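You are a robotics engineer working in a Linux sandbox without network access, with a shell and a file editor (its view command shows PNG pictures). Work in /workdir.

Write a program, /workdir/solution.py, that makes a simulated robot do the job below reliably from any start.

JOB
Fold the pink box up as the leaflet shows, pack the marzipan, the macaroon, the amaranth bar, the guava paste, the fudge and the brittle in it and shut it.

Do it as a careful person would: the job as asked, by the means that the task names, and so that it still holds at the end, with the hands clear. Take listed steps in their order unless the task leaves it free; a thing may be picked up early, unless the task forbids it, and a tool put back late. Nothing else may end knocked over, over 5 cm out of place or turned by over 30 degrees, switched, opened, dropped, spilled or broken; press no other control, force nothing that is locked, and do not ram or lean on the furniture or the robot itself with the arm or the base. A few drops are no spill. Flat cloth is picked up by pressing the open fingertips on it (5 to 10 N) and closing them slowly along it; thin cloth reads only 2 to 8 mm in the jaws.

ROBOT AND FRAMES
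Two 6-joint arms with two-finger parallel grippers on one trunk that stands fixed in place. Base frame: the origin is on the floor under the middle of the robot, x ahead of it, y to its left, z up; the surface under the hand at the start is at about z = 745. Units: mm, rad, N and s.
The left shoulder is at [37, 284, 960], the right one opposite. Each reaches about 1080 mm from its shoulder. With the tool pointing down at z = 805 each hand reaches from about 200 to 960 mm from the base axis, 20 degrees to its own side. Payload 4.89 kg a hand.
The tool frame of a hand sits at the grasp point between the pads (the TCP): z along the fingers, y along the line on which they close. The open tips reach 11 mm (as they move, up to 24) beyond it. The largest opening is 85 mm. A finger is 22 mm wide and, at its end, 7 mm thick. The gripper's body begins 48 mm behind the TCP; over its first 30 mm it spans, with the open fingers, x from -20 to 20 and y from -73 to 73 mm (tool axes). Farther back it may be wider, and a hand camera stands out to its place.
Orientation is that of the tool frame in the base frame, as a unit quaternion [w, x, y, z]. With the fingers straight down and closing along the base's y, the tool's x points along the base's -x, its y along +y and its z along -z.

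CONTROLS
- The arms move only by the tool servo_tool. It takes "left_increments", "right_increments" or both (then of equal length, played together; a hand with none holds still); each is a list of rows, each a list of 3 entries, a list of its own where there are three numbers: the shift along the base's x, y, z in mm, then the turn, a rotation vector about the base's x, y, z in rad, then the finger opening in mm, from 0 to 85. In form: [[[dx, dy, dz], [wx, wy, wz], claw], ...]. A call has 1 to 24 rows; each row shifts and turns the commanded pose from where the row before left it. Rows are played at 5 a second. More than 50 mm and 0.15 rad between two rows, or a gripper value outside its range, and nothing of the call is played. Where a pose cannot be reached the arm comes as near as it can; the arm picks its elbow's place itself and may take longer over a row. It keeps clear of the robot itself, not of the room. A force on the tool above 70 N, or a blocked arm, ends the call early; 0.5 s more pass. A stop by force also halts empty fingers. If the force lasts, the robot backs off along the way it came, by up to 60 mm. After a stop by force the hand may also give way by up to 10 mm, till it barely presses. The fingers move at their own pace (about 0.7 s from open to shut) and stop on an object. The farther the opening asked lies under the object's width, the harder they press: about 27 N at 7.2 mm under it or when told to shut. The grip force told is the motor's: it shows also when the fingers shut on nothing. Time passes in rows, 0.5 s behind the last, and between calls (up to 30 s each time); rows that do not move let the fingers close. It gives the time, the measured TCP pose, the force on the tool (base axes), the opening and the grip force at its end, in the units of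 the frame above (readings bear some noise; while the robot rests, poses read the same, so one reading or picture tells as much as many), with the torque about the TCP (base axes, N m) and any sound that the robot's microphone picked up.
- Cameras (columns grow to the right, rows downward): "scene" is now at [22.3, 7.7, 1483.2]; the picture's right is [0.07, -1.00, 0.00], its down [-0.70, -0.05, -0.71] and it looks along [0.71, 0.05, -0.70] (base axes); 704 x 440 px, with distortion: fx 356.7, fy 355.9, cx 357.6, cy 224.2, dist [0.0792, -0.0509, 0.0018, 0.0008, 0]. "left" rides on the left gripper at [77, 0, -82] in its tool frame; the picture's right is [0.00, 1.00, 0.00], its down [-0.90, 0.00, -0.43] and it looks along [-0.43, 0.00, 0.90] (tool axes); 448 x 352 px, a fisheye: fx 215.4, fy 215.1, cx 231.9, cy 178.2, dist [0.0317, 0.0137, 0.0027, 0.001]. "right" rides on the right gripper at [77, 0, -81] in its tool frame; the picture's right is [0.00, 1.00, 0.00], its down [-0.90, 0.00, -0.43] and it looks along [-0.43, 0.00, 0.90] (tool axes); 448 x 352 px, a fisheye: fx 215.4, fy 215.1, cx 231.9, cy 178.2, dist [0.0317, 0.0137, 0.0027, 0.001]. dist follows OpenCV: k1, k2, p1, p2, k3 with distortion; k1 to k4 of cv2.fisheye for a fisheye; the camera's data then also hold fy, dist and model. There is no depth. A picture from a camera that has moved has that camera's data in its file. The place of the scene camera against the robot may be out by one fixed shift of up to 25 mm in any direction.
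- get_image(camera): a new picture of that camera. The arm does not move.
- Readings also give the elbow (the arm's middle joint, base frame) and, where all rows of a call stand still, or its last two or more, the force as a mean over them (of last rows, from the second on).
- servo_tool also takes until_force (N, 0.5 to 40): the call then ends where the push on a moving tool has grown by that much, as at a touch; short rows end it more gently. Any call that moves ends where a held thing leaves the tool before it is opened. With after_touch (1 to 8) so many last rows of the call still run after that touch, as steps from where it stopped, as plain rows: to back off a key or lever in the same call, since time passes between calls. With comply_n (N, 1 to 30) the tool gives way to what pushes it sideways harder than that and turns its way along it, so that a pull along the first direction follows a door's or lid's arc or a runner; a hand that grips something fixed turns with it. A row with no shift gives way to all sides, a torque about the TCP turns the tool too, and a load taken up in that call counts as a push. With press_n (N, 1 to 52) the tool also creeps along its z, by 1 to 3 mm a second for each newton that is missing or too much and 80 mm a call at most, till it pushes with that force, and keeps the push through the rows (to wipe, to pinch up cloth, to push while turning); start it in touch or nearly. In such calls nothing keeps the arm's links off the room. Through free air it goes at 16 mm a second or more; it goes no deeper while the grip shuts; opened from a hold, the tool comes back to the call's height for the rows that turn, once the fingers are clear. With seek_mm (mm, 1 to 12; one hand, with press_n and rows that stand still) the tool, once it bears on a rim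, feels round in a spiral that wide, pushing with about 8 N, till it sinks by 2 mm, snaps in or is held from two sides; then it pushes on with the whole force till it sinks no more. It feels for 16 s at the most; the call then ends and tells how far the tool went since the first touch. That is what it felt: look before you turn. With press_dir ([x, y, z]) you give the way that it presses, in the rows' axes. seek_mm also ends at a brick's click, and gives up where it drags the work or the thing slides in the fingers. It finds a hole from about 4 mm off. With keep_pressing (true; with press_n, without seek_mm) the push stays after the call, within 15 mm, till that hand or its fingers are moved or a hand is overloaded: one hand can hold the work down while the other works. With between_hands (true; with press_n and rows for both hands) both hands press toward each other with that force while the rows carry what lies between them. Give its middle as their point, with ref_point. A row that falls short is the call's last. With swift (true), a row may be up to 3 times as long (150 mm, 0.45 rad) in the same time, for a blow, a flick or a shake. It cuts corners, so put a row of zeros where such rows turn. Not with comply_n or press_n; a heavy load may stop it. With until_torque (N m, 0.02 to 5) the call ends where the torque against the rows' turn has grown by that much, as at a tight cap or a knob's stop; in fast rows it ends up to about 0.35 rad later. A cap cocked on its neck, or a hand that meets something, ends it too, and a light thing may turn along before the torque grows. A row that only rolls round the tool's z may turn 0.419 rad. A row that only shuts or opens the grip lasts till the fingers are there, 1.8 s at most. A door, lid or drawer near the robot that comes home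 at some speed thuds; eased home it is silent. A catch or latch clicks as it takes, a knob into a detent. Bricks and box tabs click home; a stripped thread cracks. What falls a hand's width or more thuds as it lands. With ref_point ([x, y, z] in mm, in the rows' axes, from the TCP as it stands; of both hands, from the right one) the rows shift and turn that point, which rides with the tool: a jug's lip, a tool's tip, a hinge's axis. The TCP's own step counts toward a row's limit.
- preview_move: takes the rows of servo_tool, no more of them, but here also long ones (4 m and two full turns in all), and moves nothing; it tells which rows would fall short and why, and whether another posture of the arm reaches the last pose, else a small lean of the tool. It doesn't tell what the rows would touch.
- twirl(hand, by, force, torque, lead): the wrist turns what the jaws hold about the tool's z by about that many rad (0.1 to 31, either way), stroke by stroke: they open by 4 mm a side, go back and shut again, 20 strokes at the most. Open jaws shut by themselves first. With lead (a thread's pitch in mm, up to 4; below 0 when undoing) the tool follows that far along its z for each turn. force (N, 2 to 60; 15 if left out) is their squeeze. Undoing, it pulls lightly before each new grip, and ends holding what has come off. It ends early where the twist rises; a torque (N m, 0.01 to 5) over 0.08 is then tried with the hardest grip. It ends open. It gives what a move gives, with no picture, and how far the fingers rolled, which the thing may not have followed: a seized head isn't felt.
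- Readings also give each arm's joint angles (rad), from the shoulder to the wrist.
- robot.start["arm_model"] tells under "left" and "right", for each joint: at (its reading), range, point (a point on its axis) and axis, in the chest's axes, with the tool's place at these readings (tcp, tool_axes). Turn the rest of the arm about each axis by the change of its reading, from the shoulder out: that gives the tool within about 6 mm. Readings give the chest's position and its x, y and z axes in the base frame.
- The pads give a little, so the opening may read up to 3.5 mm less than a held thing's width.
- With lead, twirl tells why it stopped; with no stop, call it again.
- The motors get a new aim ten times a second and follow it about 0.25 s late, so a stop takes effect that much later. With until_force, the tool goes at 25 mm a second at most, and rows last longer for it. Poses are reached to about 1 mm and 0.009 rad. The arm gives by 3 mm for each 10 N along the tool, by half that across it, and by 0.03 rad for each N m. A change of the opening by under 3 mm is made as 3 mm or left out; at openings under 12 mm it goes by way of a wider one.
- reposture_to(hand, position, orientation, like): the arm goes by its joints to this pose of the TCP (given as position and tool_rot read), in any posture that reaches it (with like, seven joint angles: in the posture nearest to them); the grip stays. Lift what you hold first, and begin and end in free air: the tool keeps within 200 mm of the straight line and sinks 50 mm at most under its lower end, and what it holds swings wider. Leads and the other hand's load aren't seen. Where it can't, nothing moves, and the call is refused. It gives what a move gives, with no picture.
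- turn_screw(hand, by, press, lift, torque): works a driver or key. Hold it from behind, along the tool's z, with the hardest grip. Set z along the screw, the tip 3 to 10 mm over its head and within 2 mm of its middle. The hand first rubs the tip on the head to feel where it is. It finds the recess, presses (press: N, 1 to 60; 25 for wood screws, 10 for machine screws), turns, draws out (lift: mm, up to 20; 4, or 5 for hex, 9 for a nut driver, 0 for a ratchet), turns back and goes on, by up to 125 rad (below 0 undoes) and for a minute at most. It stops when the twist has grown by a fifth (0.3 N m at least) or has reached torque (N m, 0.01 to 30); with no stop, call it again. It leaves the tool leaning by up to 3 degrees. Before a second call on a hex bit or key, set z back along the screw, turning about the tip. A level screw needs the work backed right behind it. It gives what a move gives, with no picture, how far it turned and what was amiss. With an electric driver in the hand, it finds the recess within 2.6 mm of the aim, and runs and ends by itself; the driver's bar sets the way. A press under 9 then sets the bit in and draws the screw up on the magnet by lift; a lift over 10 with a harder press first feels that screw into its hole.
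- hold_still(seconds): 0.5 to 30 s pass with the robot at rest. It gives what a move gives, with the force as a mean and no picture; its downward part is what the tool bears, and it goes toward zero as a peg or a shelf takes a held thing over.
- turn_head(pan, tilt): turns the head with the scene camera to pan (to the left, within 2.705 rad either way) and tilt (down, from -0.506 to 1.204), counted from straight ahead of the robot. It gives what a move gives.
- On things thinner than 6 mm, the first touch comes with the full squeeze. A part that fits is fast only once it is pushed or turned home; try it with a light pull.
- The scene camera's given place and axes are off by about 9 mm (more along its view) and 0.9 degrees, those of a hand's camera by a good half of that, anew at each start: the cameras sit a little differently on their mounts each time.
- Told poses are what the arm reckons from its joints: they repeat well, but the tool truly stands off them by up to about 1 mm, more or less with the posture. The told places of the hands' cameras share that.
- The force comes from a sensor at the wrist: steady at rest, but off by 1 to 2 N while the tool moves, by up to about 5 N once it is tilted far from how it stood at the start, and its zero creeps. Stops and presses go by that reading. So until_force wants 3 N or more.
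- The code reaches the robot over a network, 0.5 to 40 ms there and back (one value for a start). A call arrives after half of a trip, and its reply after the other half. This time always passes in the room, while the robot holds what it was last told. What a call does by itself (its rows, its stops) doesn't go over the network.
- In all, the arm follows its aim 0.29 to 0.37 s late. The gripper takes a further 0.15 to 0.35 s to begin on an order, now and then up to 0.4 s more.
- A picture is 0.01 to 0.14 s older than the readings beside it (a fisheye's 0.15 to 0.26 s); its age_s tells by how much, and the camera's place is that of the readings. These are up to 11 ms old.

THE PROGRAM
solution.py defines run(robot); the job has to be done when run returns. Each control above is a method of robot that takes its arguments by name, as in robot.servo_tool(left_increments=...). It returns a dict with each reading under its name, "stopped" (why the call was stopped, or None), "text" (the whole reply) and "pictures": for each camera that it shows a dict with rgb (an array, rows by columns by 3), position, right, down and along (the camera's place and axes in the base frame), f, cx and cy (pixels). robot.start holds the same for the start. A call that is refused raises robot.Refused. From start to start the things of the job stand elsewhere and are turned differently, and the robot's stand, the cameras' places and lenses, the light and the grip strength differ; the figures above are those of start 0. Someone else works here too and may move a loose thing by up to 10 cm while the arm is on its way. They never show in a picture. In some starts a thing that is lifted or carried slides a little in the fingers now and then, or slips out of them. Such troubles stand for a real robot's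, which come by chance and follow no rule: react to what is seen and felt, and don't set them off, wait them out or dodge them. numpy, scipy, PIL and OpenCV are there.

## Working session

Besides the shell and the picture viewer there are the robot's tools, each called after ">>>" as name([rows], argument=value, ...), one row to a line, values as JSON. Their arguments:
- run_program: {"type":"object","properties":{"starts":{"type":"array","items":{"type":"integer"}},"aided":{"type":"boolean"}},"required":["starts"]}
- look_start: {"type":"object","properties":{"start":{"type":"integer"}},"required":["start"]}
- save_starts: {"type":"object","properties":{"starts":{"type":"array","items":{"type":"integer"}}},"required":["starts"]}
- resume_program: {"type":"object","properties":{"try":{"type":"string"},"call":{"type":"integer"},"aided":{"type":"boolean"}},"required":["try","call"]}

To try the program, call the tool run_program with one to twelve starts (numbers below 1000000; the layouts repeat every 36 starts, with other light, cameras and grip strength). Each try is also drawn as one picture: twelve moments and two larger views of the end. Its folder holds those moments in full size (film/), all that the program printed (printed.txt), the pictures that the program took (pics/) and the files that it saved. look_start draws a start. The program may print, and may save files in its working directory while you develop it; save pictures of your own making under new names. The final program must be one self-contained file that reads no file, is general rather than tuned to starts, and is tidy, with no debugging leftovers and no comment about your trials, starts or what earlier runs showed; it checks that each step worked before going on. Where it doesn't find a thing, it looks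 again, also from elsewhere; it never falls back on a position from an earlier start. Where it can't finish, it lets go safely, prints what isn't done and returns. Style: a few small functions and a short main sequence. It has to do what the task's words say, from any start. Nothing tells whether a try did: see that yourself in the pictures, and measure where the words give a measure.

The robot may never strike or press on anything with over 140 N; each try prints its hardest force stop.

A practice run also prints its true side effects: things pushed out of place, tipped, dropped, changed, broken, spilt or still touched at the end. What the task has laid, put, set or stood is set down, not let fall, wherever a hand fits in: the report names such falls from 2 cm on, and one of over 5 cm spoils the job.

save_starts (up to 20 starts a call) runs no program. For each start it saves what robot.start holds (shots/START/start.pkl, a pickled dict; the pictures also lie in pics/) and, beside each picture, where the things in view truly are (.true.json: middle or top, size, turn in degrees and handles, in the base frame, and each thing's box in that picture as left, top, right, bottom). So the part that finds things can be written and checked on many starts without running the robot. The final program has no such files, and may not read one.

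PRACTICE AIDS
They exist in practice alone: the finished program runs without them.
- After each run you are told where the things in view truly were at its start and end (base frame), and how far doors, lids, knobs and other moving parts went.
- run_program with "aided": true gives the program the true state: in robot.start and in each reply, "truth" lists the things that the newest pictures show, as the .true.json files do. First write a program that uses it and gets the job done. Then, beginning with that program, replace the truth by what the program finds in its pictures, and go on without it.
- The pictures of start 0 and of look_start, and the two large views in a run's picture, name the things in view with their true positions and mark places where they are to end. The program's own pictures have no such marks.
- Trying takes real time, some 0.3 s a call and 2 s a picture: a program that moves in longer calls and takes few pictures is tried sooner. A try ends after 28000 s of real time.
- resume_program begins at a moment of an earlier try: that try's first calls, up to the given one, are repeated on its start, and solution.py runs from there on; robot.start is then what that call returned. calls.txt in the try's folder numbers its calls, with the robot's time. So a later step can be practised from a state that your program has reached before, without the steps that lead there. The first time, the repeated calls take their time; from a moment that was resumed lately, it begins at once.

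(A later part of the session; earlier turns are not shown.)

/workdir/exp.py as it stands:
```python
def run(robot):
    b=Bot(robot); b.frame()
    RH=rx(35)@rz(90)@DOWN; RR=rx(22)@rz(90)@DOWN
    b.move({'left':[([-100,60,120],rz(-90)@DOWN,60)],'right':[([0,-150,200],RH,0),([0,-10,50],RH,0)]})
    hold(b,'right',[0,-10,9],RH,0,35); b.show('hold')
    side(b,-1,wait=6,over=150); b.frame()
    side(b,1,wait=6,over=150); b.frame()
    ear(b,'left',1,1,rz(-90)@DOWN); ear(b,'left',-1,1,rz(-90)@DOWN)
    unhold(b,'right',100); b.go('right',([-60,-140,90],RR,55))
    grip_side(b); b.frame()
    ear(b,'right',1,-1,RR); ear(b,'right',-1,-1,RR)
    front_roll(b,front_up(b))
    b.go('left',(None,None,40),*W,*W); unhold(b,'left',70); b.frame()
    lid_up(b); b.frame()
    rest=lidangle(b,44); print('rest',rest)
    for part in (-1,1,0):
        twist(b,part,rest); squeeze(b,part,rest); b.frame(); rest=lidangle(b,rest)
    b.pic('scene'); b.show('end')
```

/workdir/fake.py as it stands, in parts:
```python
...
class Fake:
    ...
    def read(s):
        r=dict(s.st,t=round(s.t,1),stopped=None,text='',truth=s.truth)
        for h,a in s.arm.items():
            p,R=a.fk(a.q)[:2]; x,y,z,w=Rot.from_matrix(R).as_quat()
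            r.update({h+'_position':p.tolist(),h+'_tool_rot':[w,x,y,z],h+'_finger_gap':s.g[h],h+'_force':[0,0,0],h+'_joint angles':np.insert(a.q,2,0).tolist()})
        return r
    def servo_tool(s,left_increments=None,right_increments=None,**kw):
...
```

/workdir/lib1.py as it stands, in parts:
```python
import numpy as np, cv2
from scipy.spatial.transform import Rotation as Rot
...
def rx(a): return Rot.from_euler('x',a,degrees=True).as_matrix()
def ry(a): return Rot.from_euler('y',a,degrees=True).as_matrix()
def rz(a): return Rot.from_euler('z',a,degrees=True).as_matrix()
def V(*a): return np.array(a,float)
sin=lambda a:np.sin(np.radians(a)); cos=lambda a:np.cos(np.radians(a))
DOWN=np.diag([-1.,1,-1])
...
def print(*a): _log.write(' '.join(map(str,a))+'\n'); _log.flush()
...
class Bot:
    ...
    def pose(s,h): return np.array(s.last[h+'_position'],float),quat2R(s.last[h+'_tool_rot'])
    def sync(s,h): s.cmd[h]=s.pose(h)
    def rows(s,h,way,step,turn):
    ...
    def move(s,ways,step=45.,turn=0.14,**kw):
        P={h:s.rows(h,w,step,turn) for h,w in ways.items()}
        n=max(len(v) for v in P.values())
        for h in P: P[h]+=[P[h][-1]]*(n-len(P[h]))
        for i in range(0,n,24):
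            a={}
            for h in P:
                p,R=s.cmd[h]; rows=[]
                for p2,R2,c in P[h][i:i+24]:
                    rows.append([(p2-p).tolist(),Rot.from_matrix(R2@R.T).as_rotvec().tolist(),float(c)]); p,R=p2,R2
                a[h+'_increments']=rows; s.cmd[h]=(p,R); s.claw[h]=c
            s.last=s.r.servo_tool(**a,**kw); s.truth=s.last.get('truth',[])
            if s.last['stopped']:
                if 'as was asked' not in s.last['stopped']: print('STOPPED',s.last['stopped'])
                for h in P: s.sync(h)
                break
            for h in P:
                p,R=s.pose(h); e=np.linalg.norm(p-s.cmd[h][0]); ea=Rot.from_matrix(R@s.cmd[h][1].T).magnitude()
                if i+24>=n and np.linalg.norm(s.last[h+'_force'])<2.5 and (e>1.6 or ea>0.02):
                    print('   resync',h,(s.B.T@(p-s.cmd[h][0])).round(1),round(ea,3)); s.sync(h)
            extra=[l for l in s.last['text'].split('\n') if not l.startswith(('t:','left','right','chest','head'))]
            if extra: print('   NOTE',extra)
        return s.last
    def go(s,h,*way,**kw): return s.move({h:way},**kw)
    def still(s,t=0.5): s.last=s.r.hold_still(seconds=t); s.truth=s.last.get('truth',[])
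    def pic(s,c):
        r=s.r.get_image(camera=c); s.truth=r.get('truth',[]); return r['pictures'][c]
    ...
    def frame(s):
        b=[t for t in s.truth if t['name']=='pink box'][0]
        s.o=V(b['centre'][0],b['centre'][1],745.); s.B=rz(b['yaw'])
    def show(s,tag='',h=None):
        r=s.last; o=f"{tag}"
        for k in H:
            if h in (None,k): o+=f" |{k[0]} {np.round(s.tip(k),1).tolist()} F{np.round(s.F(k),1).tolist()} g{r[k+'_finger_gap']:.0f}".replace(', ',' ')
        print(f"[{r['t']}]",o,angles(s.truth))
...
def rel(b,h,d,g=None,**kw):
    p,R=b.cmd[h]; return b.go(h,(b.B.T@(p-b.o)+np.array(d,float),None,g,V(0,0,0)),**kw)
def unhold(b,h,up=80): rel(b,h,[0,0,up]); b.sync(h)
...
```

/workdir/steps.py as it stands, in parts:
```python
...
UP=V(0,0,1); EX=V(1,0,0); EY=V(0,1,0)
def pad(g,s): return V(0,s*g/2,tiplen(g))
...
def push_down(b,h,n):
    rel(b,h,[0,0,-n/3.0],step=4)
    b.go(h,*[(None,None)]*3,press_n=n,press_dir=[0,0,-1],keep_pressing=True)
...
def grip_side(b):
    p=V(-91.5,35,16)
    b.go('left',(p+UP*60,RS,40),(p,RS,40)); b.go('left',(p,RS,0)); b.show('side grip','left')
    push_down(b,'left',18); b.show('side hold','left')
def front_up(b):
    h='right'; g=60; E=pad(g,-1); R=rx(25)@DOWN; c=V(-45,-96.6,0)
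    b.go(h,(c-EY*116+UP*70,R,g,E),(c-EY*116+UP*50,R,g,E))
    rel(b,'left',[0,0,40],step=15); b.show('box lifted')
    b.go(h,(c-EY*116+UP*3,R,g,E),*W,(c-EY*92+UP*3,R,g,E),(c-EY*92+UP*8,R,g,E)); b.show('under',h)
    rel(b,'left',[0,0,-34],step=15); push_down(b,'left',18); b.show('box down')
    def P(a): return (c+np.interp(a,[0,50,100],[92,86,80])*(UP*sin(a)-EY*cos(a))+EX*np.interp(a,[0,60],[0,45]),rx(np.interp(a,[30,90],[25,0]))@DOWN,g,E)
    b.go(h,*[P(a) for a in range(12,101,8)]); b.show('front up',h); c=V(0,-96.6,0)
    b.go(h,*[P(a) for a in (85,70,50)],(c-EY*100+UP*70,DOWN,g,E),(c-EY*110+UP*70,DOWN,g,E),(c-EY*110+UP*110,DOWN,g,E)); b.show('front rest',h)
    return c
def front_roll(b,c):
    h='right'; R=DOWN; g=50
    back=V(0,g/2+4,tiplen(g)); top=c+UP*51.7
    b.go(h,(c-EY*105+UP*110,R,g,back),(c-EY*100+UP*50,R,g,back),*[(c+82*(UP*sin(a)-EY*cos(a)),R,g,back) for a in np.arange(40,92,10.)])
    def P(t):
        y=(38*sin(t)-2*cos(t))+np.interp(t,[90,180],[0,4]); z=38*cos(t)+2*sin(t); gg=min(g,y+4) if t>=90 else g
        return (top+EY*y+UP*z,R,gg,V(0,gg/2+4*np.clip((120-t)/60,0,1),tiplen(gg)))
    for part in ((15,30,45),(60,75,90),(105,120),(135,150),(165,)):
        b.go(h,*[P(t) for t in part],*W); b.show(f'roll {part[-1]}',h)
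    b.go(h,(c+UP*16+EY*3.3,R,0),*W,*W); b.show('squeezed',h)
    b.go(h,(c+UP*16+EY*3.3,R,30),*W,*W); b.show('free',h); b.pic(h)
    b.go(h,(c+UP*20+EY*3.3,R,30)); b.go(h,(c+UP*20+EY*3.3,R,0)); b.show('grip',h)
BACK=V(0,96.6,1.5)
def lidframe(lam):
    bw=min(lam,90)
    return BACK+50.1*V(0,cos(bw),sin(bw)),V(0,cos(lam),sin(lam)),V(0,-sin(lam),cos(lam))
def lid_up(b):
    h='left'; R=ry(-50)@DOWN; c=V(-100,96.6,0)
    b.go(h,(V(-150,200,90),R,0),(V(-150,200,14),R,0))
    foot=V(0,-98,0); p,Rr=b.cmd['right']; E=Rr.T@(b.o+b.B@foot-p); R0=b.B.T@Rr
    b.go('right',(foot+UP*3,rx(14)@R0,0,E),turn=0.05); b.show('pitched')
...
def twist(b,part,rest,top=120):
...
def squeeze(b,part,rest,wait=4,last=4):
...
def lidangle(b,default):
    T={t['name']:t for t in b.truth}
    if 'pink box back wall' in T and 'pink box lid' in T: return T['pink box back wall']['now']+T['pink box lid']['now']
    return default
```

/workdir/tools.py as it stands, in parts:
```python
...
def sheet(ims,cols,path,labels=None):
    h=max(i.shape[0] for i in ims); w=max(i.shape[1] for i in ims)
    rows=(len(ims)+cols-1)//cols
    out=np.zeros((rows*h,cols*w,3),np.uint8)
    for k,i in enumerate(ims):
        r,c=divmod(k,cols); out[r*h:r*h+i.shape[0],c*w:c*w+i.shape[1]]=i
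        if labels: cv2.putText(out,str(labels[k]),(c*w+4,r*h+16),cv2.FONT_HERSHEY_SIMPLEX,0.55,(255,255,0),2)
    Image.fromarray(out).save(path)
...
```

```bash
cd /workdir; python3 -c "
from tools import *
import glob
f=sorted(glob.glob('runs/003_start3/pics/0*_left.png'))[1:]
sheet([np.array(Image.open(x).convert('RGB')) for x in f],4,'view/a.png',[x[-12:-4] for x in f])
"
```

```text
(no output)
```

View /workdir/view/a.png

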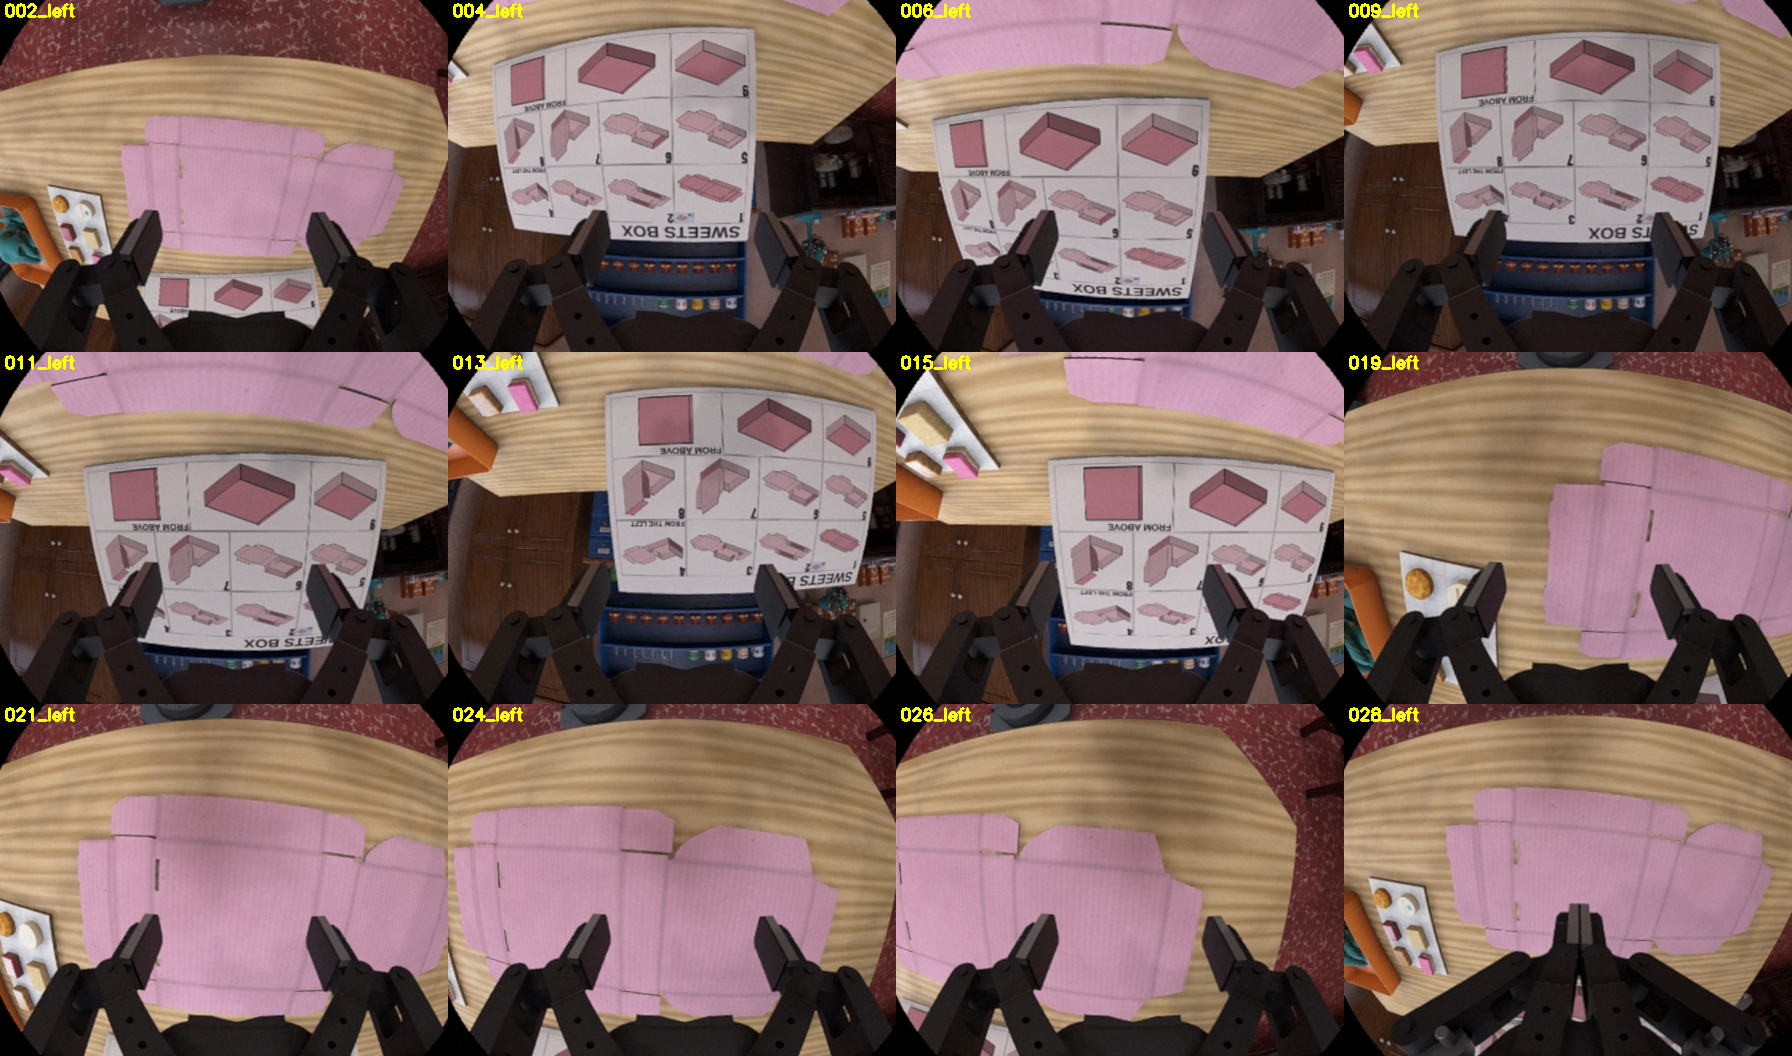

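View /workdir/runs/018_start72/film.png

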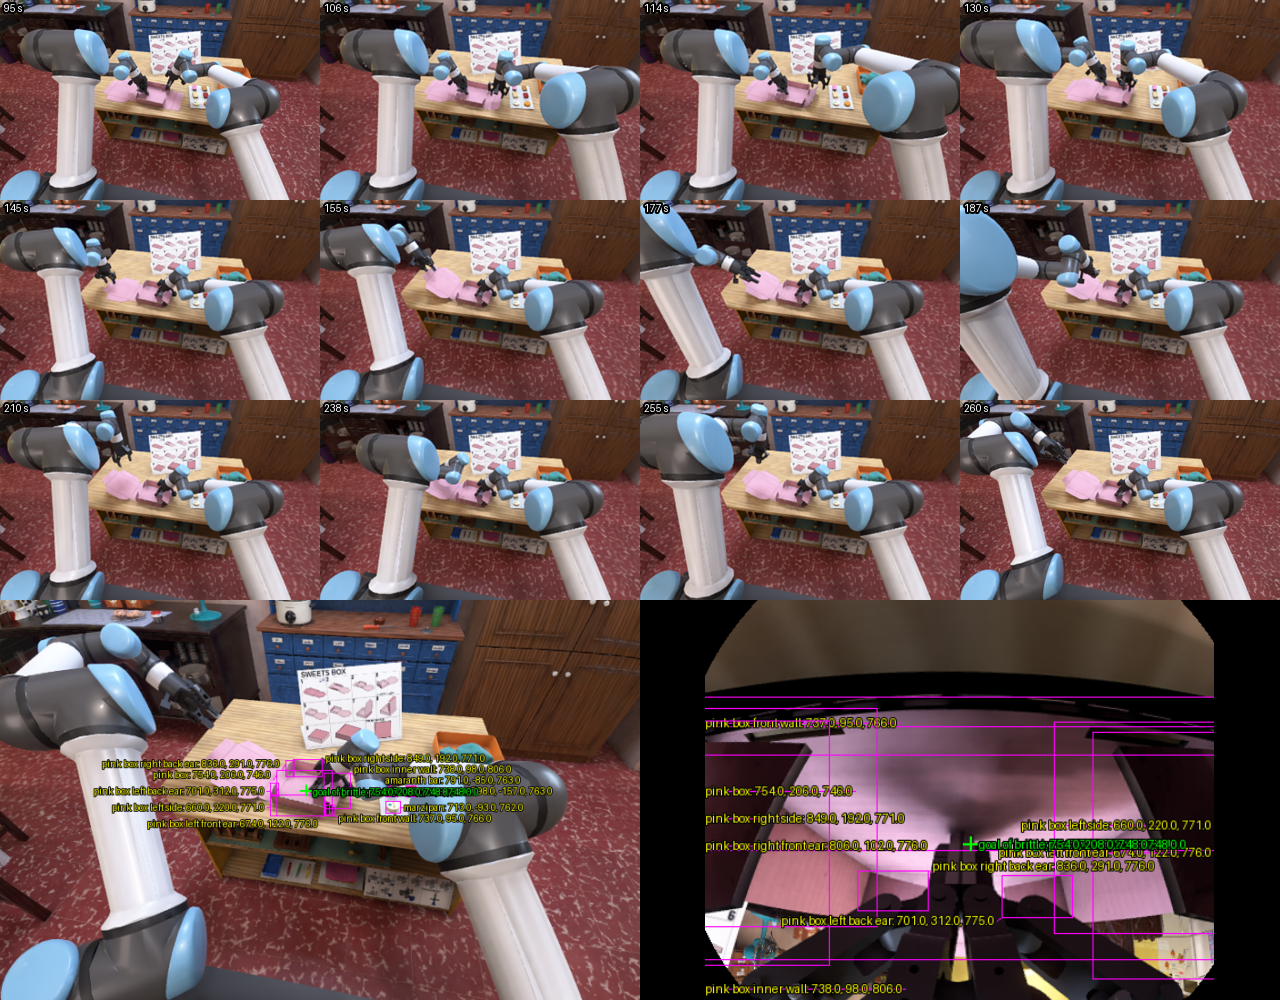

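```bash
cd /workdir; cat lib1.py steps.py exp.py > solution.py; time python3 fake.py 2>&1 | cut -c1-330 | head -24
```

```text
hold; edge ; lifted ; released; over; held; free; edge ; lifted ; released; over; held; free; ear over; ear free; ear over; ear free; side grip; side hold; ear over; ear free; ear over; ear free; box lifted; under; box down; front up; front rest; roll 45; roll 90; roll 120; roll 150; roll 165; squeezed; free; grip; 
    FAKE call 50 ['left'] gap 97 low 6 dq 0.15 elbow 2.44 xmax 724 0 [] 
pitched; 
    FAKE call 52 ['left'] gap 236 low 6 dq 0.07 elbow 2.31 xmax 673 0 [] 
down; lid up; lid rest; pinch; twisted; twist free; caught; squeezed; squeeze free; 
    FAKE call 67 ['left'] gap 260 low -159 dq 1.76 elbow 0.03 xmax 954 5 [('l', 3, 94, np.float64(0.26), [-0.5, 1.4, 0.0, 0.6, 0.9, -0.8])] ('l', 4, 211, np.float64(2.52))

    FAKE call 68 ['left'] gap 168 low -159 dq 2.43 elbow 0.91 xmax 842 19 [('l', 0, 150, np.float64(2.71), [-0.5, 2.0, 0.0, -1.2, 0.8, -0.7])] ('l', 4, 497, np.float64(2.21))
pinch; 
    FAKE call 69 ['left'] gap 158 low -159 dq 0.52 elbow 0.03 xmax 868 24 [('l', 0, 230, np.float64(1.05), [-0.3, 1.6, 0.6, -1.2, 0.9, -1.1])] ('l', 23, 355, np.float64(1.7))

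    FAKE call 70 ['left'] gap 189 low -159 dq 0.20 elbow 0.03 xmax 876 24 [('l', 0, 354, np.float64(1.73), [-0.4, 2.0, 0.0, -1.2, 0.8, -0.9])] ('l', 22, 373, np.float64(2.89))
twisted; 
    FAKE call 71 ['left'] gap 96 low -161 dq 0.25 elbow 0.03 xmax 875 24 [('l', 0, 373, np.float64(2.74), [-0.1, 2.0, 0.0, -1.2, 2.2, -1.7])] ('l', 0, 373, np.float64(2.74))

    FAKE call 72 ['left'] gap 82 low -179 dq 0.61 elbow 0.03 xmax 863 13 [('l', 0, 576, np.float64(1.27), [0.1, 2.0, 0.0, -1.2, 2.8, -0.4])] ('l', 1, 585, np.float64(1.25))
twist free; 
    FAKE call 73 ['left'] gap 59 low -258 dq 3.72 elbow 0.03 xmax 1055 24 [('l', 0, 703, np.float64(0.86), [0.1, 2.0, 0.0, -1.2, 3.0, -3.1])] ('l', 13, 1057, np.float64(2.03))

    FAKE call 74 ['left'] gap 50 low -159 dq 0.15 elbow 0.03 xmax 875 11 [('l', 0, 863, np.float64(2.01), [-0.4, 2.0, 0.0, -1.2, 0.4, 0.8])] ('l', 10, 862, np.float64(2.92))
caught; 
    FAKE call 75 ['left'] gap 45 low -159 dq 0.10 elbow 0.03 xmax 876 24 [('l', 0, 867, np.float64(2.79), [-0.2, 2.0, 0.0, -1.2, 0.7, 1.9])] ('l', 0, 867, np.float64(2.79))

    FAKE call 76 ['left'] gap 39 low -159 dq 0.10 elbow 0.03 xmax 876 14 [('l', 0, 1055, np.float64(0.69), [-0.2, 2.0, 0.0, -1.2, 0.5, 2.6])] ('l', 9, 1011, np.float64(0.99))
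real	0m10.822s
user	0m10.580s
sys	0m0.158s
```

```bash
cd /workdir; cat >> steps.py <<'EOF'
def carry(b,x,y,yaw):
    p,R=b.cmd['right']; E=R.T@(b.o-p); Rb=b.B.T@R
    b.go('right',(UP*12,Rb,0,E)); b.o=V(x,y,745); b.B=rz(yaw)
    b.go('right',(UP*12,Rb,0,E),(UP*6,Rb,0,E),step=20,turn=0.07); b.show('carried')
EOF
cat > exp.py <<'EOF'
import sys
def run(robot):
    b=Bot(robot); b.frame()
    FAKE=hasattr(robot,'arm')
    if FAKE:
        b.move({'left':[([0,45,9],rx(-35)@rz(-90)@DOWN,0)],'right':[([79,-66,74],rx(22)@rz(90)@DOWN,25)]})
    unhold(b,'left',90); b.go('right',([0,-190,120],DOWN,60))
    grip_side(b); b.frame()
    front_roll(b,front_up(b))
    b.go('left',(None,None,40),*W,*W); unhold(b,'left',70); b.go('left',(V(-200,200,200),ry(-50)@DOWN,0))
    if not FAKE: b.frame()
    carry(b,*POSE)
    if not FAKE: b.frame()
    lid_up(b)
    rest=lidangle(b,44); print('rest',rest)
    for part in (-1,1,0):
        twist(b,part,rest); squeeze(b,part,rest); rest=lidangle(b,rest)
    b.pic('scene'); b.show('end')
POSE=(725,190,22)
EOF
cat lib1.py steps.py exp.py > solution.py; time python3 fake.py 2>&1 | cut -c1-250 | head -16
```

```text
side grip; side hold; box lifted; under; box down; front up; front rest; roll 45; roll 90; roll 120; roll 150; roll 165; squeezed; free; grip; carried; 
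    FAKE call 31 ['left'] gap 228 low 6 dq 0.26 elbow 2.55 xmax 559 0 [] 
pitched; 
    FAKE call 33 ['left'] gap 238 low 6 dq 0.05 elbow 2.47 xmax 563 0 [] 
down; lid up; lid rest; pinch; twisted; twist free; caught; squeezed; squeeze free; pinch; twisted; twist free; caught; squeezed; squeeze free; pinch; twisted; twist free; 
    FAKE call 62 ['left'] gap 82 low 164 dq 0.46 elbow 1.94 xmax 720 0 [] 
caught; squeezed; squeeze free; end; 
time 156.6
real	0m3.060s
user	0m2.692s
sys	0m0.176s
```

```bash
cd /workdir; sed -i 's/h=.left.; R=ry(-50)@DOWN; c=V(-100,96.6,0)/h="left"; R=ry(-52)@rz(-90)@DOWN; c=V(-100,96.6,0)/' steps.py; sed -i 's/V(-200,200,200),ry(-50)@DOWN/V(-200,200,200),ry(-52)@rz(-90)@DOWN/' exp.py; cat lib1.py steps.py exp.py > solution.py; python3 fake.py 2>&1 | cut -c1-250 | head -16
```

```text
side grip; side hold; box lifted; under; box down; front up; front rest; roll 45; roll 90; roll 120; roll 150; roll 165; squeezed; free; grip; carried; 
    FAKE call 31 ['left'] gap 253 low 6 dq 0.27 elbow 2.55 xmax 562 0 [] 
pitched; 
    FAKE call 33 ['left'] gap 261 low 6 dq 0.05 elbow 2.46 xmax 564 0 [] 
down; lid up; lid rest; pinch; twisted; twist free; caught; squeezed; squeeze free; pinch; twisted; twist free; caught; squeezed; squeeze free; pinch; twisted; twist free; 
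    FAKE call 62 ['left'] gap 82 low 164 dq 0.46 elbow 1.94 xmax 720 0 [] 
caught; squeezed; squeeze free; end; 
time 157.2
```

>>> resume_program(try="016_start72", call=29, aided=true)

```text
start 72: the program ran to its end; ended at 278 s after 74 calls; force stops 0; side effects: sweets box front is still touched; sweets box roll is still touched; sweets box inner is still touched; picture: runs/019_start72/film.png
truly, at the start (base frame, mm): pink box middle [745.0, 204.0, 746.0], turned -7.0 degrees; marzipan middle [713.0, -93.0, 762.0], turned 10.0 degrees; pink box inside top [746.0, 206.0, 748.0], turned -7.0 degrees; macaroon middle [720.0, -164.0, 764.0], turned 3.0 degrees; amaranth bar middle [791.0, -85.0, 763.0], turned 12.0 degrees; guava paste middle [798.0, -157.0, 763.0], turned 10.0 degrees; fudge middle [868.0, -77.0, 763.0], turned 3.0 degrees; brittle middle [875.0, -149.0, 762.0], turned 12.0 degrees; sweets board middle [794.0, -121.0, 749.0], turned -84.0 degrees; pink box left side middle [630.0, 218.0, 746.0], turned to 0.0 degrees (shut 90.0, open 0.0); pink box inner wall middle [724.0, 27.0, 746.0], turned to 0.0 degrees (shut 90.0, open 0.0); pink box left back ear middle [644.0, 338.0, 746.0], turned to 0.0 degrees (shut 90.0, open 0.0); pink box wall top middle [728.0, 55.0, 746.0], turned to -0.0 degrees (shut 90.0, open 0.0); pink box back wall middle [760.0, 325.0, 746.0], turned to -0.0 degrees (shut 90.0, open 0.0); pink box left front ear middle [615.0, 96.0, 746.0], turned to -0.0 degrees (shut 90.0, open 0.0); pink box front wall middle [731.0, 83.0, 746.0], turned to -0.0 degrees (shut 90.0, open 0.0)
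truly, at the end (base frame, mm): pink box middle [752.0, 202.0, 747.0], turned -6.0 degrees; marzipan middle [713.0, -93.0, 762.0], turned 10.0 degrees; pink box inside top [752.0, 204.0, 748.0], turned -6.0 degrees; macaroon middle [720.0, -164.0, 764.0], turned 3.0 degrees; amaranth bar middle [791.0, -85.0, 763.0], turned 12.0 degrees; guava paste middle [798.0, -157.0, 763.0], turned 10.0 degrees; fudge middle [868.0, -77.0, 763.0], turned 3.0 degrees; brittle middle [875.0, -149.0, 762.0], turned 12.0 degrees; pink box front wall middle [741.0, 105.0, 772.0], turned to 87.6 degrees (shut 90.0, open 0.0); pink box wall top middle [741.0, 108.0, 796.0], turned to 97.1 degrees (shut 90.0, open 0.0); pink box inner wall middle [744.0, 133.0, 785.0], turned to 22.3 degrees (shut 90.0, open 0.0); pink box right side middle [843.0, 192.0, 772.0], turned to 90.8 degrees (shut 90.0, open 0.0); pink box left side middle [661.0, 212.0, 772.0], turned to 90.9 degrees (shut 90.0, open 0.0); pink box right back ear middle [826.0, 291.0, 771.0], turned to 84.1 degrees (shut 90.0, open 0.0); pink box left back ear middle [700.0, 305.0, 771.0], turned to 82.9 degrees (shut 90.0, open 0.0); pink box back wall middle [765.0, 323.0, 747.0], turned to -0.2 degrees (shut 90.0, open 0.0)
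truly, parts that move: pink box left side turns from 90 (shut) to 0 (open) degrees: 0 at the start, 0 to 91.6 on the way, 90.9 at the end; pink box inner wall turns from 90 (shut) to 0 (open) degrees: 0 at the start, 0 to 28.2 on the way, 22.3 at the end; pink box left back ear turns from 90 (shut) to 0 (open) degrees: 0 at the start, 0 to 83.1 on the way, 82.9 at the end; pink box wall top turns from 90 (shut) to 0 (open) degrees: -0 at the start, -0 to 97.2 on the way, 97.1 at the end; pink box back wall turns from 90 (shut) to 0 (open) degrees: -0 at the start, -0.3 to 0.2 on the way, -0.2 at the end; pink box left front ear turns from 90 (shut) to 0 (open) degrees: -0 at the start, -0 to 101.9 on the way, 89.5 at the end; pink box front wall turns from 90 (shut) to 0 (open) degrees: -0 at the start, -0 to 90.6 on the way, 87.6 at the end; pink box right front ear turns from 90 (shut) to 0 (open) degrees: 87.6 at the start, 86.3 to 102.2 on the way, 89.5 at the end
```

```bash
cd /workdir; ./L 019 | cut -c1-230
```

```text
/workdir/runs/019_start72 2
[105.2] side grip |l [-91.5 34.9 16.1] F[-0.1 -1.2 0.4] g3 box 749 204 y-8 lbe=83 lfe=87 ls=90 rfe=86 
[107.5] side hold |l [-91.2 35.3 15.4] F[-5.0 -2.2 19.4] g3 box 749 204 y-8 lbe=83 lfe=87 ls=90 rfe=86 
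   resync left [-0.2  0.1 -2.2] 0.005
[110.4] box lifted |l [-91.8 35.1 47.8] F[0.5 -1.0 -0.5] g3 |r [-45.5 -185.5 62.1] F[0.3 -0.5 0.3] g61 box 748 204 y-8 z765.0 t9 lbe=83 lfe=87 ls=82 rfe=86 
[112.2] under |r [-44.8 -163.4 19.9] F[1.1 -6.5 -0.7] g62 box 748 208 y-8 z765.0 t9 fw=1 lbe=83 lfe=87 ls=82 rfe=86 
[115.7] box down |l [-90.8 36.3 15.4] F[-3.1 1.5 16.8] g3 |r [-45.5 -162.1 20.4] F[1.0 -3.0 -0.8] g61 box 750 205 y-8 fw=9 iw=5 lbe=83 lfe=87 ls=90 rfe=86 wt=5 
[118.8] front up |r [-1.0 -54.3 80.4] F[0.5 -3.7 2.3] g62 box 753 207 y-6 fw=91 iw=7 lbe=83 lfe=90 ls=90 rfe=91 wt=9 
[121.5] front rest |r [-0.9 -177.6 110.2] F[0.4 -0.1 -0.4] g61 box 753 207 y-6 fw=43 iw=1 lbe=83 lfe=87 ls=90 rfe=86 wt=1 
[125.7] roll 45 |r [-0.7 -100.2 82.7] F[-0.4 -2.3 3.6] g50 box 753 207 y-6 fw=91 iw=13 lbe=83 lfe=93 ls=90 rfe=93 wt=22 
[127.4] roll 90 |r [-0.6 -80.4 59.1] F[-0.4 0.9 7.3] g45 box 753 207 y-6 fw=90 iw=18 lbe=83 lfe=90 ls=90 rfe=97 wt=52 
STOPPED stopped in row 4 (right hand): the held thing left the tool; the commanded pose is now the measured one
[129.7] roll 120 |r [-0.5 -79.5 40.9] F[-0.5 -1.2 4.4] g43 box 753 207 y-7 fw=88 iw=12 lbe=83 lfe=90 ls=90 rfe=94 wt=75 
[131.8] roll 150 |r [0.9 -85.9 23.5] F[-0.7 0.7 8.5] g35 box 753 207 y-7 fw=88 iw=12 lbe=83 lfe=90 ls=90 rfe=92 wt=87 
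[133.0] roll 165 |r [1.0 -88.5 20.9] F[1.2 4.3 10.8] g35 box 753 207 y-7 fw=85 iw=14 lbe=83 lfe=89 ls=90 rfe=89 wt=92 
STOPPED stopped in row 4 (right hand): the held thing left the tool; the commanded pose is now the measured one
[134.5] squeezed |r [0.7 -89.3 21.7] F[0.4 -0.5 1.9] g35 box 753 207 y-7 fw=85 iw=13 lbe=83 lfe=89 ls=90 rfe=89 wt=92 
STOPPED stopped in row 3 (right hand): the held thing left the tool; the commanded pose is now the measured one
[136.1] free |r [0.1 -91.8 23.5] F[0.1 -1.0 5.9] g37 box 753 207 y-7 fw=85 iw=10 lbe=83 lfe=89 ls=90 rfe=90 wt=91 
[142.8] grip |r [-0.0 -91.4 22.1] F[-0.8 2.8 7.5] g35 box 753 207 y-7 fw=84 iw=12 lbe=83 lfe=89 ls=90 rfe=89 wt=93 
   resync right [ 0.3  0.6 -2.5] 0.003
[152.4] carried |l [-44.6 275.7 200.4] F[-2.0 -1.2 -1.0] g0 |r [-0.1 -93.5 28.2] F[-1.1 0.2 4.5] g35 box 753 206 y-7 fw=82 iw=13 lfe=89 ls=88 rbe=84 rfe=89 rs=88 wt=87 
   resync left [ 1.5 -0.9  0.3] 0.008
[155.9] pitched |l [-148.5 199.0 14.2] F[-0.2 0.3 -0.6] g0 |r [-0.5 -100.5 30.6] F[-1.1 -0.1 1.4] g35 box 756 204 y-6 fw=72 iw=9 lbe=83 lfe=87 ls=84 rfe=87 rs=84 wt=80 
STOPPED stopped in row 2 (right hand): the held thing left the tool; the commanded pose is now the measured one
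[161.3] down |l [-100.3 199.9 14.0] F[-0.4 0.3 -0.7] g0 |r [1.0 -92.0 24.2] F[-2.2 2.0 16.5] g35 box 751 204 y-7 fw=85 iw=11 lbe=83 lfe=102 ls=91 rfe=102 rs=91 wt=91 
[164.8] lid up |l [-100.6 94.6 102.7] F[0.1 0.5 -0.7] g0 box 751 204 y-7 fw=86 iw=11 lbe=83 lfe=102 ls=92 rfe=102 rs=92 wt=93 
   resync left [ 18.9 -22.7 -47.3] 0.003
[171.7] lid rest |l [-211.1 237.3 142.7] F[-0.2 0.2 -0.7] g0 box 751 204 y-7 fw=85 iw=11 lfe=101 ls=92 rbe=84 rfe=101 rs=92 wt=93 
rest 44
   resync left [-112.1  -16.2    4.9] 2.155
[177.0] pinch |l [-112.3 237.7 137.6] F[-2.8 -2.6 -0.2] g2 box 751 204 y-7 fw=85 iw=12 lfe=100 ls=92 rbe=84 rfe=100 rs=92 wt=93 
[184.3] twisted |l [-75.0 222.0 152.6] F[-0.7 -1.2 0.4] g2 box 751 204 y-7 fw=85 iw=13 lfe=99 ls=92 rbe=84 rfe=99 rs=92 wt=93 
[188.8] twist free |l [-119.4 265.3 242.5] F[-1.1 -1.2 -1.1] g40 box 751 204 y-7 fw=85 iw=13 lfe=99 ls=92 rbe=84 rfe=99 rs=92 wt=93 
[196.9] caught |l [-97.7 82.8 195.8] F[-1.3 -0.8 -0.2] g80 box 751 204 y-6 fw=85 iw=14 lfe=97 ls=92 rbe=84 rfe=97 rs=92 wt=94 
[201.2] squeezed |l [-66.3 91.9 195.9] F[-0.4 0.4 -0.9] g4 box 751 204 y-6 fw=85 iw=14 lfe=97 ls=92 rbe=84 rfe=97 rs=92 wt=94 
[209.8] squeeze free |l [-67.5 299.7 215.8] F[-2.3 -2.6 -0.5] g50 box 752 204 y-6 fw=87 iw=28 lfe=90 ls=92 rbe=84 rfe=90 rs=91 wt=92 
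[213.7] pinch |l [112.1 237.6 137.5] F[-2.2 -3.0 0.0] g2 box 752 204 y-6 fw=87 iw=25 lfe=90 ls=91 rfe=90 rs=91 wt=95 
[221.0] twisted |l [74.8 222.3 152.7] F[-1.2 -0.8 -0.9] g2 box 752 204 y-6 z748.0 t1 fw=88 iw=23 lfe=90 ls=91 rfe=90 rs=91 wt=97 
[225.2] twist free |l [119.6 265.2 242.9] F[-1.1 -1.6 -0.2] g40 box 752 203 y-6 z748.0 t1 fw=88 iw=23 lfe=90 ls=91 rbe=84 rfe=90 rs=91 wt=97 
[233.4] caught |l [96.0 83.5 195.8] F[-1.0 -2.2 0.6] g80 box 752 203 y-6 fw=88 iw=22 lfe=90 ls=91 rbe=84 rfe=90 rs=91 wt=97 
[238.5] squeezed |l [66.6 90.0 197.1] F[0.6 -1.3 1.3] g3 box 752 203 y-6 fw=88 iw=22 lfe=90 ls=91 rbe=84 rfe=90 rs=91 wt=97 
[247.1] squeeze free |l [66.9 300.0 217.1] F[-1.7 -3.6 0.4] g50 box 752 203 y-6 fw=88 iw=22 lfe=90 ls=91 rbe=84 rfe=90 rs=91 wt=97 
[251.2] pinch |l [-0.7 274.3 179.0] F[-1.8 -2.2 -0.2] g2 box 752 203 y-6 fw=88 iw=22 lfe=90 ls=91 rbe=84 rfe=90 rs=91 wt=97 
[255.3] twisted |l [0.3 294.7 107.9] F[3.4 1.2 1.7] g2 box 752 203 y-6 fw=88 iw=22 lfe=90 ls=91 rfe=90 rs=91 wt=97 
[258.3] twist free |l [-0.5 245.1 241.7] F[1.5 0.7 -0.1] g40 box 752 203 y-6 fw=88 iw=22 lfe=90 ls=91 rbe=84 rfe=90 rs=91 wt=97 
[265.6] caught |l [0.5 73.7 240.8] F[-2.7 -3.1 -0.3] g80 box 752 203 y-6 fw=88 iw=22 lfe=90 ls=91 rbe=84 rfe=90 rs=91 wt=97 
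   resync left [ 0.5 -0.5  2.1] 0.008
[269.9] squeezed |l [0.4 90.4 206.7] F[0.5 -0.2 0.0] g4 box 752 203 y-6 fw=88 iw=22 lfe=90 ls=91 rbe=84 rfe=90 rs=91 wt=97 
[278.4] squeeze free |l [-0.8 306.4 221.8] F[-2.3 -3.4 -0.3] g50 box 752 202 y-6 fw=88 iw=22 lfe=90 ls=91 rbe=84 rfe=90 rs=91 wt=97 
[278.4] end |l [-0.8 306.4 221.8] F[-2.3 -3.4 -0.3] g50 |r [2.2 -92.2 14.8] F[-0.2 0.1 17.9] g36 box 752 202 y-6 fw=88 iw=22 lbe=83 lfe=90 ls=91 rbe=84 rs=91 wt=97 
```

View /workdir/runs/019_start72/film.png

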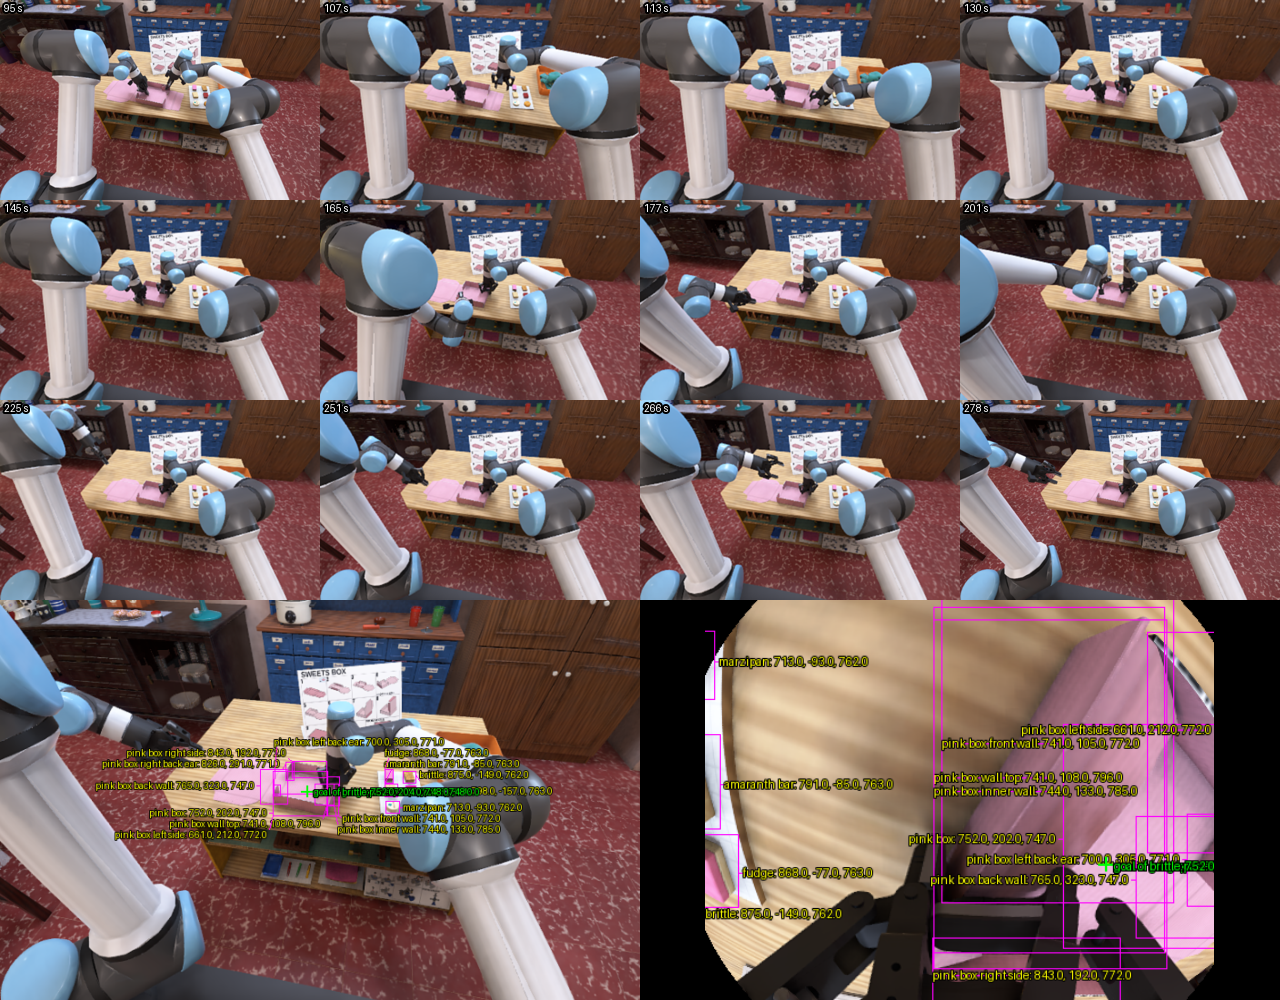

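```bash
cd /workdir
python3 - <<'EOF'
import re
s=open('lib1.py').read()
old=s[s.index("        for i in range(0,n,24):"):s.index("    def go(s,h")]
new='''        i=0; again=0
        while i<n:
            a={}
            for h in P:
                p,R=s.cmd[h]; rows=[]
                for p2,R2,c in P[h][i:i+24]:
                    d=p2-p; w=Rot.from_matrix(R2@R.T).as_rotvec(); d*=min(1,49.9/(np.linalg.norm(d)+1e-9)); w*=min(1,0.149/(np.linalg.norm(w)+1e-9))
                    rows.append([d.tolist(),w.tolist(),float(c)]); p,R=p+d,Rot.from_rotvec(w).as_matrix()@R
                a[h+'_increments']=rows; s.cmd[h]=(p,R); s.claw[h]=c
            s.last=s.r.servo_tool(**a,**kw); s.truth=s.last.get('truth',[]); why=s.last['stopped']
            extra=[l for l in s.last['text'].split('\\n') if not l.startswith(('t:','left','right','chest','head','stopped'))]
            if extra: print('   NOTE',extra)
            if why:
                if 'as was asked' not in why: print('STOPPED',why[:70])
                for h in P: s.sync(h)
                if 'held thing' in why and again<4: again+=1; i+=int(re.search(r'row (\\d+)',why).group(1))-1; continue
                break
            i+=24
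            for h in P:
                p,R=s.pose(h); e=np.linalg.norm(p-s.cmd[h][0]); ea=Rot.from_matrix(R@s.cmd[h][1].T).magnitude()
                if i>=n and np.linalg.norm(s.last[h+'_force'])<2.5 and (e>1.6 or ea>0.02):
                    print('   resync',h,(s.B.T@(p-s.cmd[h][0])).round(1),round(ea,3)); s.sync(h)
        return s.last
'''
s=s.replace(old,new).replace("import numpy as np, cv2","import numpy as np, cv2, re")
open('lib1.py','w').write(s)
s=open('steps.py').read()
old=s[s.index("def front_up(b):"):s.index("BACK=V(")]
new='''def front_up(b):
    h='right'; g=60; E=pad(g,-1); R=rx(33)@DOWN; c=V(0,-96.6,0)
    b.go(h,(c-EY*116+UP*70,R,g,E),(c-EY*116+UP*40,R,g,E))
    rel(b,'left',[0,0,40],step=15); b.show('box lifted')
    b.go(h,(c-EY*116+UP*3,R,g,E),*W,(c-EY*92+UP*3,R,g,E),(c-EY*92+UP*6,R,g,E)); b.show('under',h)
    rel(b,'left',[0,0,-34],step=15); push_down(b,'left',18); b.show('box down')
    def P(a): return (c+np.interp(a,[0,50,100],[92,86,80])*(UP*sin(a)-EY*cos(a)),rx(np.interp(a,[30,90],[33,10]))@DOWN,g,E)
    b.go(h,*[P(a) for a in range(10,91,8)]); b.show('front up',h)
    b.go(h,*[P(a) for a in (75,60,45)],(c-EY*100+UP*60,DOWN,g,E),(c-EY*110+UP*70,DOWN,g,E),(c-EY*110+UP*110,DOWN,g,E)); b.show('front rest',h)
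    return c
def front_roll(b,c):
    h='right'; R=DOWN; top=c+UP*51.7
    def P(t):
        off=1.5+max(4*cos(t),12*cos(t)-15*sin(t))
        return (top+EY*(38*sin(t)-off*cos(t))+UP*(38*cos(t)+off*sin(t)),R,0)
    b.go(h,(c-EY*112+UP*110,R,0),(c-EY*112+UP*50,R,0),*[(c+85*(UP*sin(a)-EY*cos(a))-EY*13,R,0) for a in np.arange(40,91,10.)],*[P(t) for t in range(15,91,15)],*W); b.show('rolled',h)
    for z in (36,20): b.go(h,(c+EY*38+UP*z,R,0),*W,step=6); b.show('pushed',h)
    b.still(2); b.go(h,(c+EY*38+UP*55,R,0),(c+EY*20+UP*125,R,0),step=20); b.show('let go',h)
    def A(y,z,tilt,g): return (c+EY*y+UP*z,rx(tilt)@DOWN,g,pad(g,-1))
    b.go(h,A(-85,110,30,85),A(-85,85,30,85)); b.pic(h); b.show('rest',h)
    b.go(h,A(-56,26,30,85),A(-25,26,30,85),A(-10,32,30,85),A(-1,36,30,85),A(-1,36,60,85),A(-1,36,60,70),*W); b.show('wall up',h)
    def Q(t):
        B=V(6.6,0)*min(1,t/90)+38*V(sin(t),cos(t))+1.5*V(-cos(t),sin(t))+V(1,51.7); z=np.interp(t,[40,90],[36,14]); B[1]-=z
        return A(-1,z,np.degrees(np.arctan2(B[1],B[0])),np.hypot(*B))
    for part in ((40,55,70,80,90),(100,110,120,130,140),(150,160,170)):
        b.go(h,*[Q(t) for t in part],*W); b.show(f'fold {part[-1]}',h)
    b.go(h,(c+UP*13+EY*3.3,R,0),*W,*W); b.show('squeezed',h)
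    b.go(h,(c+UP*13+EY*3.3,R,30),*W,*W); b.pic(h); b.show('free',h)
    b.go(h,(c+UP*20+EY*3.3,R,30)); b.go(h,(c+UP*20+EY*3.3,R,0)); b.show('grip',h)
'''
s=s.replace(old,new); open('steps.py','w').write(s)
s=open('exp.py').read()
s=s.replace("""    b.go('left',(None,None,40),*W,*W); unhold""","""    if not FAKE and b.last['right_finger_gap']>13: return
    b.go('left',(None,None,40),*W,*W); unhold""")
open('exp.py','w').write(s)
EOF
cat lib1.py steps.py exp.py > solution.py; python3 fake.py 2>&1 | cut -c1-250 | head -16
```

```text
side grip; side hold; box lifted; under; box down; front up; front rest; rolled; pushed; pushed; let go; rest; wall up; fold 90; fold 140; fold 170; squeezed; free; grip; carried; 
    FAKE call 34 ['left'] gap 253 low 6 dq 0.27 elbow 2.55 xmax 562 0 [] 
pitched; 
    FAKE call 36 ['left'] gap 261 low 6 dq 0.05 elbow 2.46 xmax 564 0 [] 
down; lid up; lid rest; pinch; twisted; twist free; caught; squeezed; squeeze free; pinch; twisted; twist free; caught; squeezed; squeeze free; pinch; twisted; twist free; 
    FAKE call 65 ['left'] gap 82 low 164 dq 0.46 elbow 1.94 xmax 720 0 [] 
caught; squeezed; squeeze free; end; 
time 167.9
```

>>> resume_program(try="016_start72", call=29, aided=true)

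```text
start 72: the program ran to its end; ended at 291 s after 80 calls; force stops 0; side effects: sweets box front is still touched; sweets box inner is still touched; picture: runs/020_start72/film.png
truly, at the start (base frame, mm): pink box middle [745.0, 204.0, 746.0], turned -7.0 degrees; marzipan middle [713.0, -93.0, 762.0], turned 10.0 degrees; pink box inside top [746.0, 206.0, 748.0], turned -7.0 degrees; macaroon middle [720.0, -164.0, 764.0], turned 3.0 degrees; amaranth bar middle [791.0, -85.0, 763.0], turned 12.0 degrees; guava paste middle [798.0, -157.0, 763.0], turned 10.0 degrees; fudge middle [868.0, -77.0, 763.0], turned 3.0 degrees; brittle middle [875.0, -149.0, 762.0], turned 12.0 degrees; sweets board middle [794.0, -121.0, 749.0], turned -84.0 degrees; pink box left side middle [630.0, 218.0, 746.0], turned to 0.0 degrees (shut 90.0, open 0.0); pink box inner wall middle [724.0, 27.0, 746.0], turned to 0.0 degrees (shut 90.0, open 0.0); pink box left back ear middle [644.0, 338.0, 746.0], turned to 0.0 degrees (shut 90.0, open 0.0); pink box wall top middle [728.0, 55.0, 746.0], turned to -0.0 degrees (shut 90.0, open 0.0); pink box back wall middle [760.0, 325.0, 746.0], turned to -0.0 degrees (shut 90.0, open 0.0); pink box left front ear middle [615.0, 96.0, 746.0], turned to -0.0 degrees (shut 90.0, open 0.0); pink box front wall middle [731.0, 83.0, 746.0], turned to -0.0 degrees (shut 90.0, open 0.0)
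truly, at the end (base frame, mm): pink box middle [729.0, 189.0, 746.0], turned 22.0 degrees; marzipan middle [713.0, -93.0, 762.0], turned 10.0 degrees; pink box inside top [728.0, 191.0, 748.0], turned 22.0 degrees; macaroon middle [720.0, -164.0, 764.0], turned 3.0 degrees; amaranth bar middle [791.0, -85.0, 763.0], turned 12.0 degrees; guava paste middle [798.0, -157.0, 763.0], turned 10.0 degrees; fudge middle [868.0, -77.0, 763.0], turned 3.0 degrees; brittle middle [875.0, -149.0, 762.0], turned 12.0 degrees; pink box inner wall middle [763.0, 105.0, 773.0], turned to 100.1 degrees (shut 90.0, open 0.0); pink box front wall middle [765.0, 99.0, 772.0], turned to 89.9 degrees (shut 90.0, open 0.0); pink box wall top middle [764.0, 103.0, 797.0], turned to 80.4 degrees (shut 90.0, open 0.0); pink box left front ear middle [706.0, 79.0, 772.0], turned to 89.6 degrees (shut 90.0, open 0.0); pink box left side middle [644.0, 155.0, 772.0], turned to 88.8 degrees (shut 90.0, open 0.0); pink box right side middle [814.0, 223.0, 772.0], turned to 88.8 degrees (shut 90.0, open 0.0); pink box left back ear middle [633.0, 254.0, 772.0], turned to 83.4 degrees (shut 90.0, open 0.0); pink box right back ear middle [752.0, 302.0, 772.0], turned to 84.4 degrees (shut 90.0, open 0.0)
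truly, parts that move: pink box left side turns from 90 (shut) to 0 (open) degrees: 0 at the start, 0 to 90.2 on the way, 88.8 at the end; pink box inner wall turns from 90 (shut) to 0 (open) degrees: 0 at the start, 0 to 109.8 on the way, 100.1 at the end; pink box left back ear turns from 90 (shut) to 0 (open) degrees: 0 at the start, 0 to 90.1 on the way, 83.4 at the end; pink box wall top turns from 90 (shut) to 0 (open) degrees: -0 at the start, -0 to 92.3 on the way, 80.4 at the end; pink box back wall turns from 90 (shut) to 0 (open) degrees: -0 at the start, -0.2 to 0.2 on the way, -0.2 at the end; pink box left front ear turns from 90 (shut) to 0 (open) degrees: -0 at the start, -0 to 104.6 on the way, 89.6 at the end; pink box front wall turns from 90 (shut) to 0 (open) degrees: -0 at the start, -0 to 91 on the way, 89.9 at the end; pink box right front ear turns from 90 (shut) to 0 (open) degrees: 87.6 at the start, 86.4 to 98.3 on the way, 89.6 at the end
```

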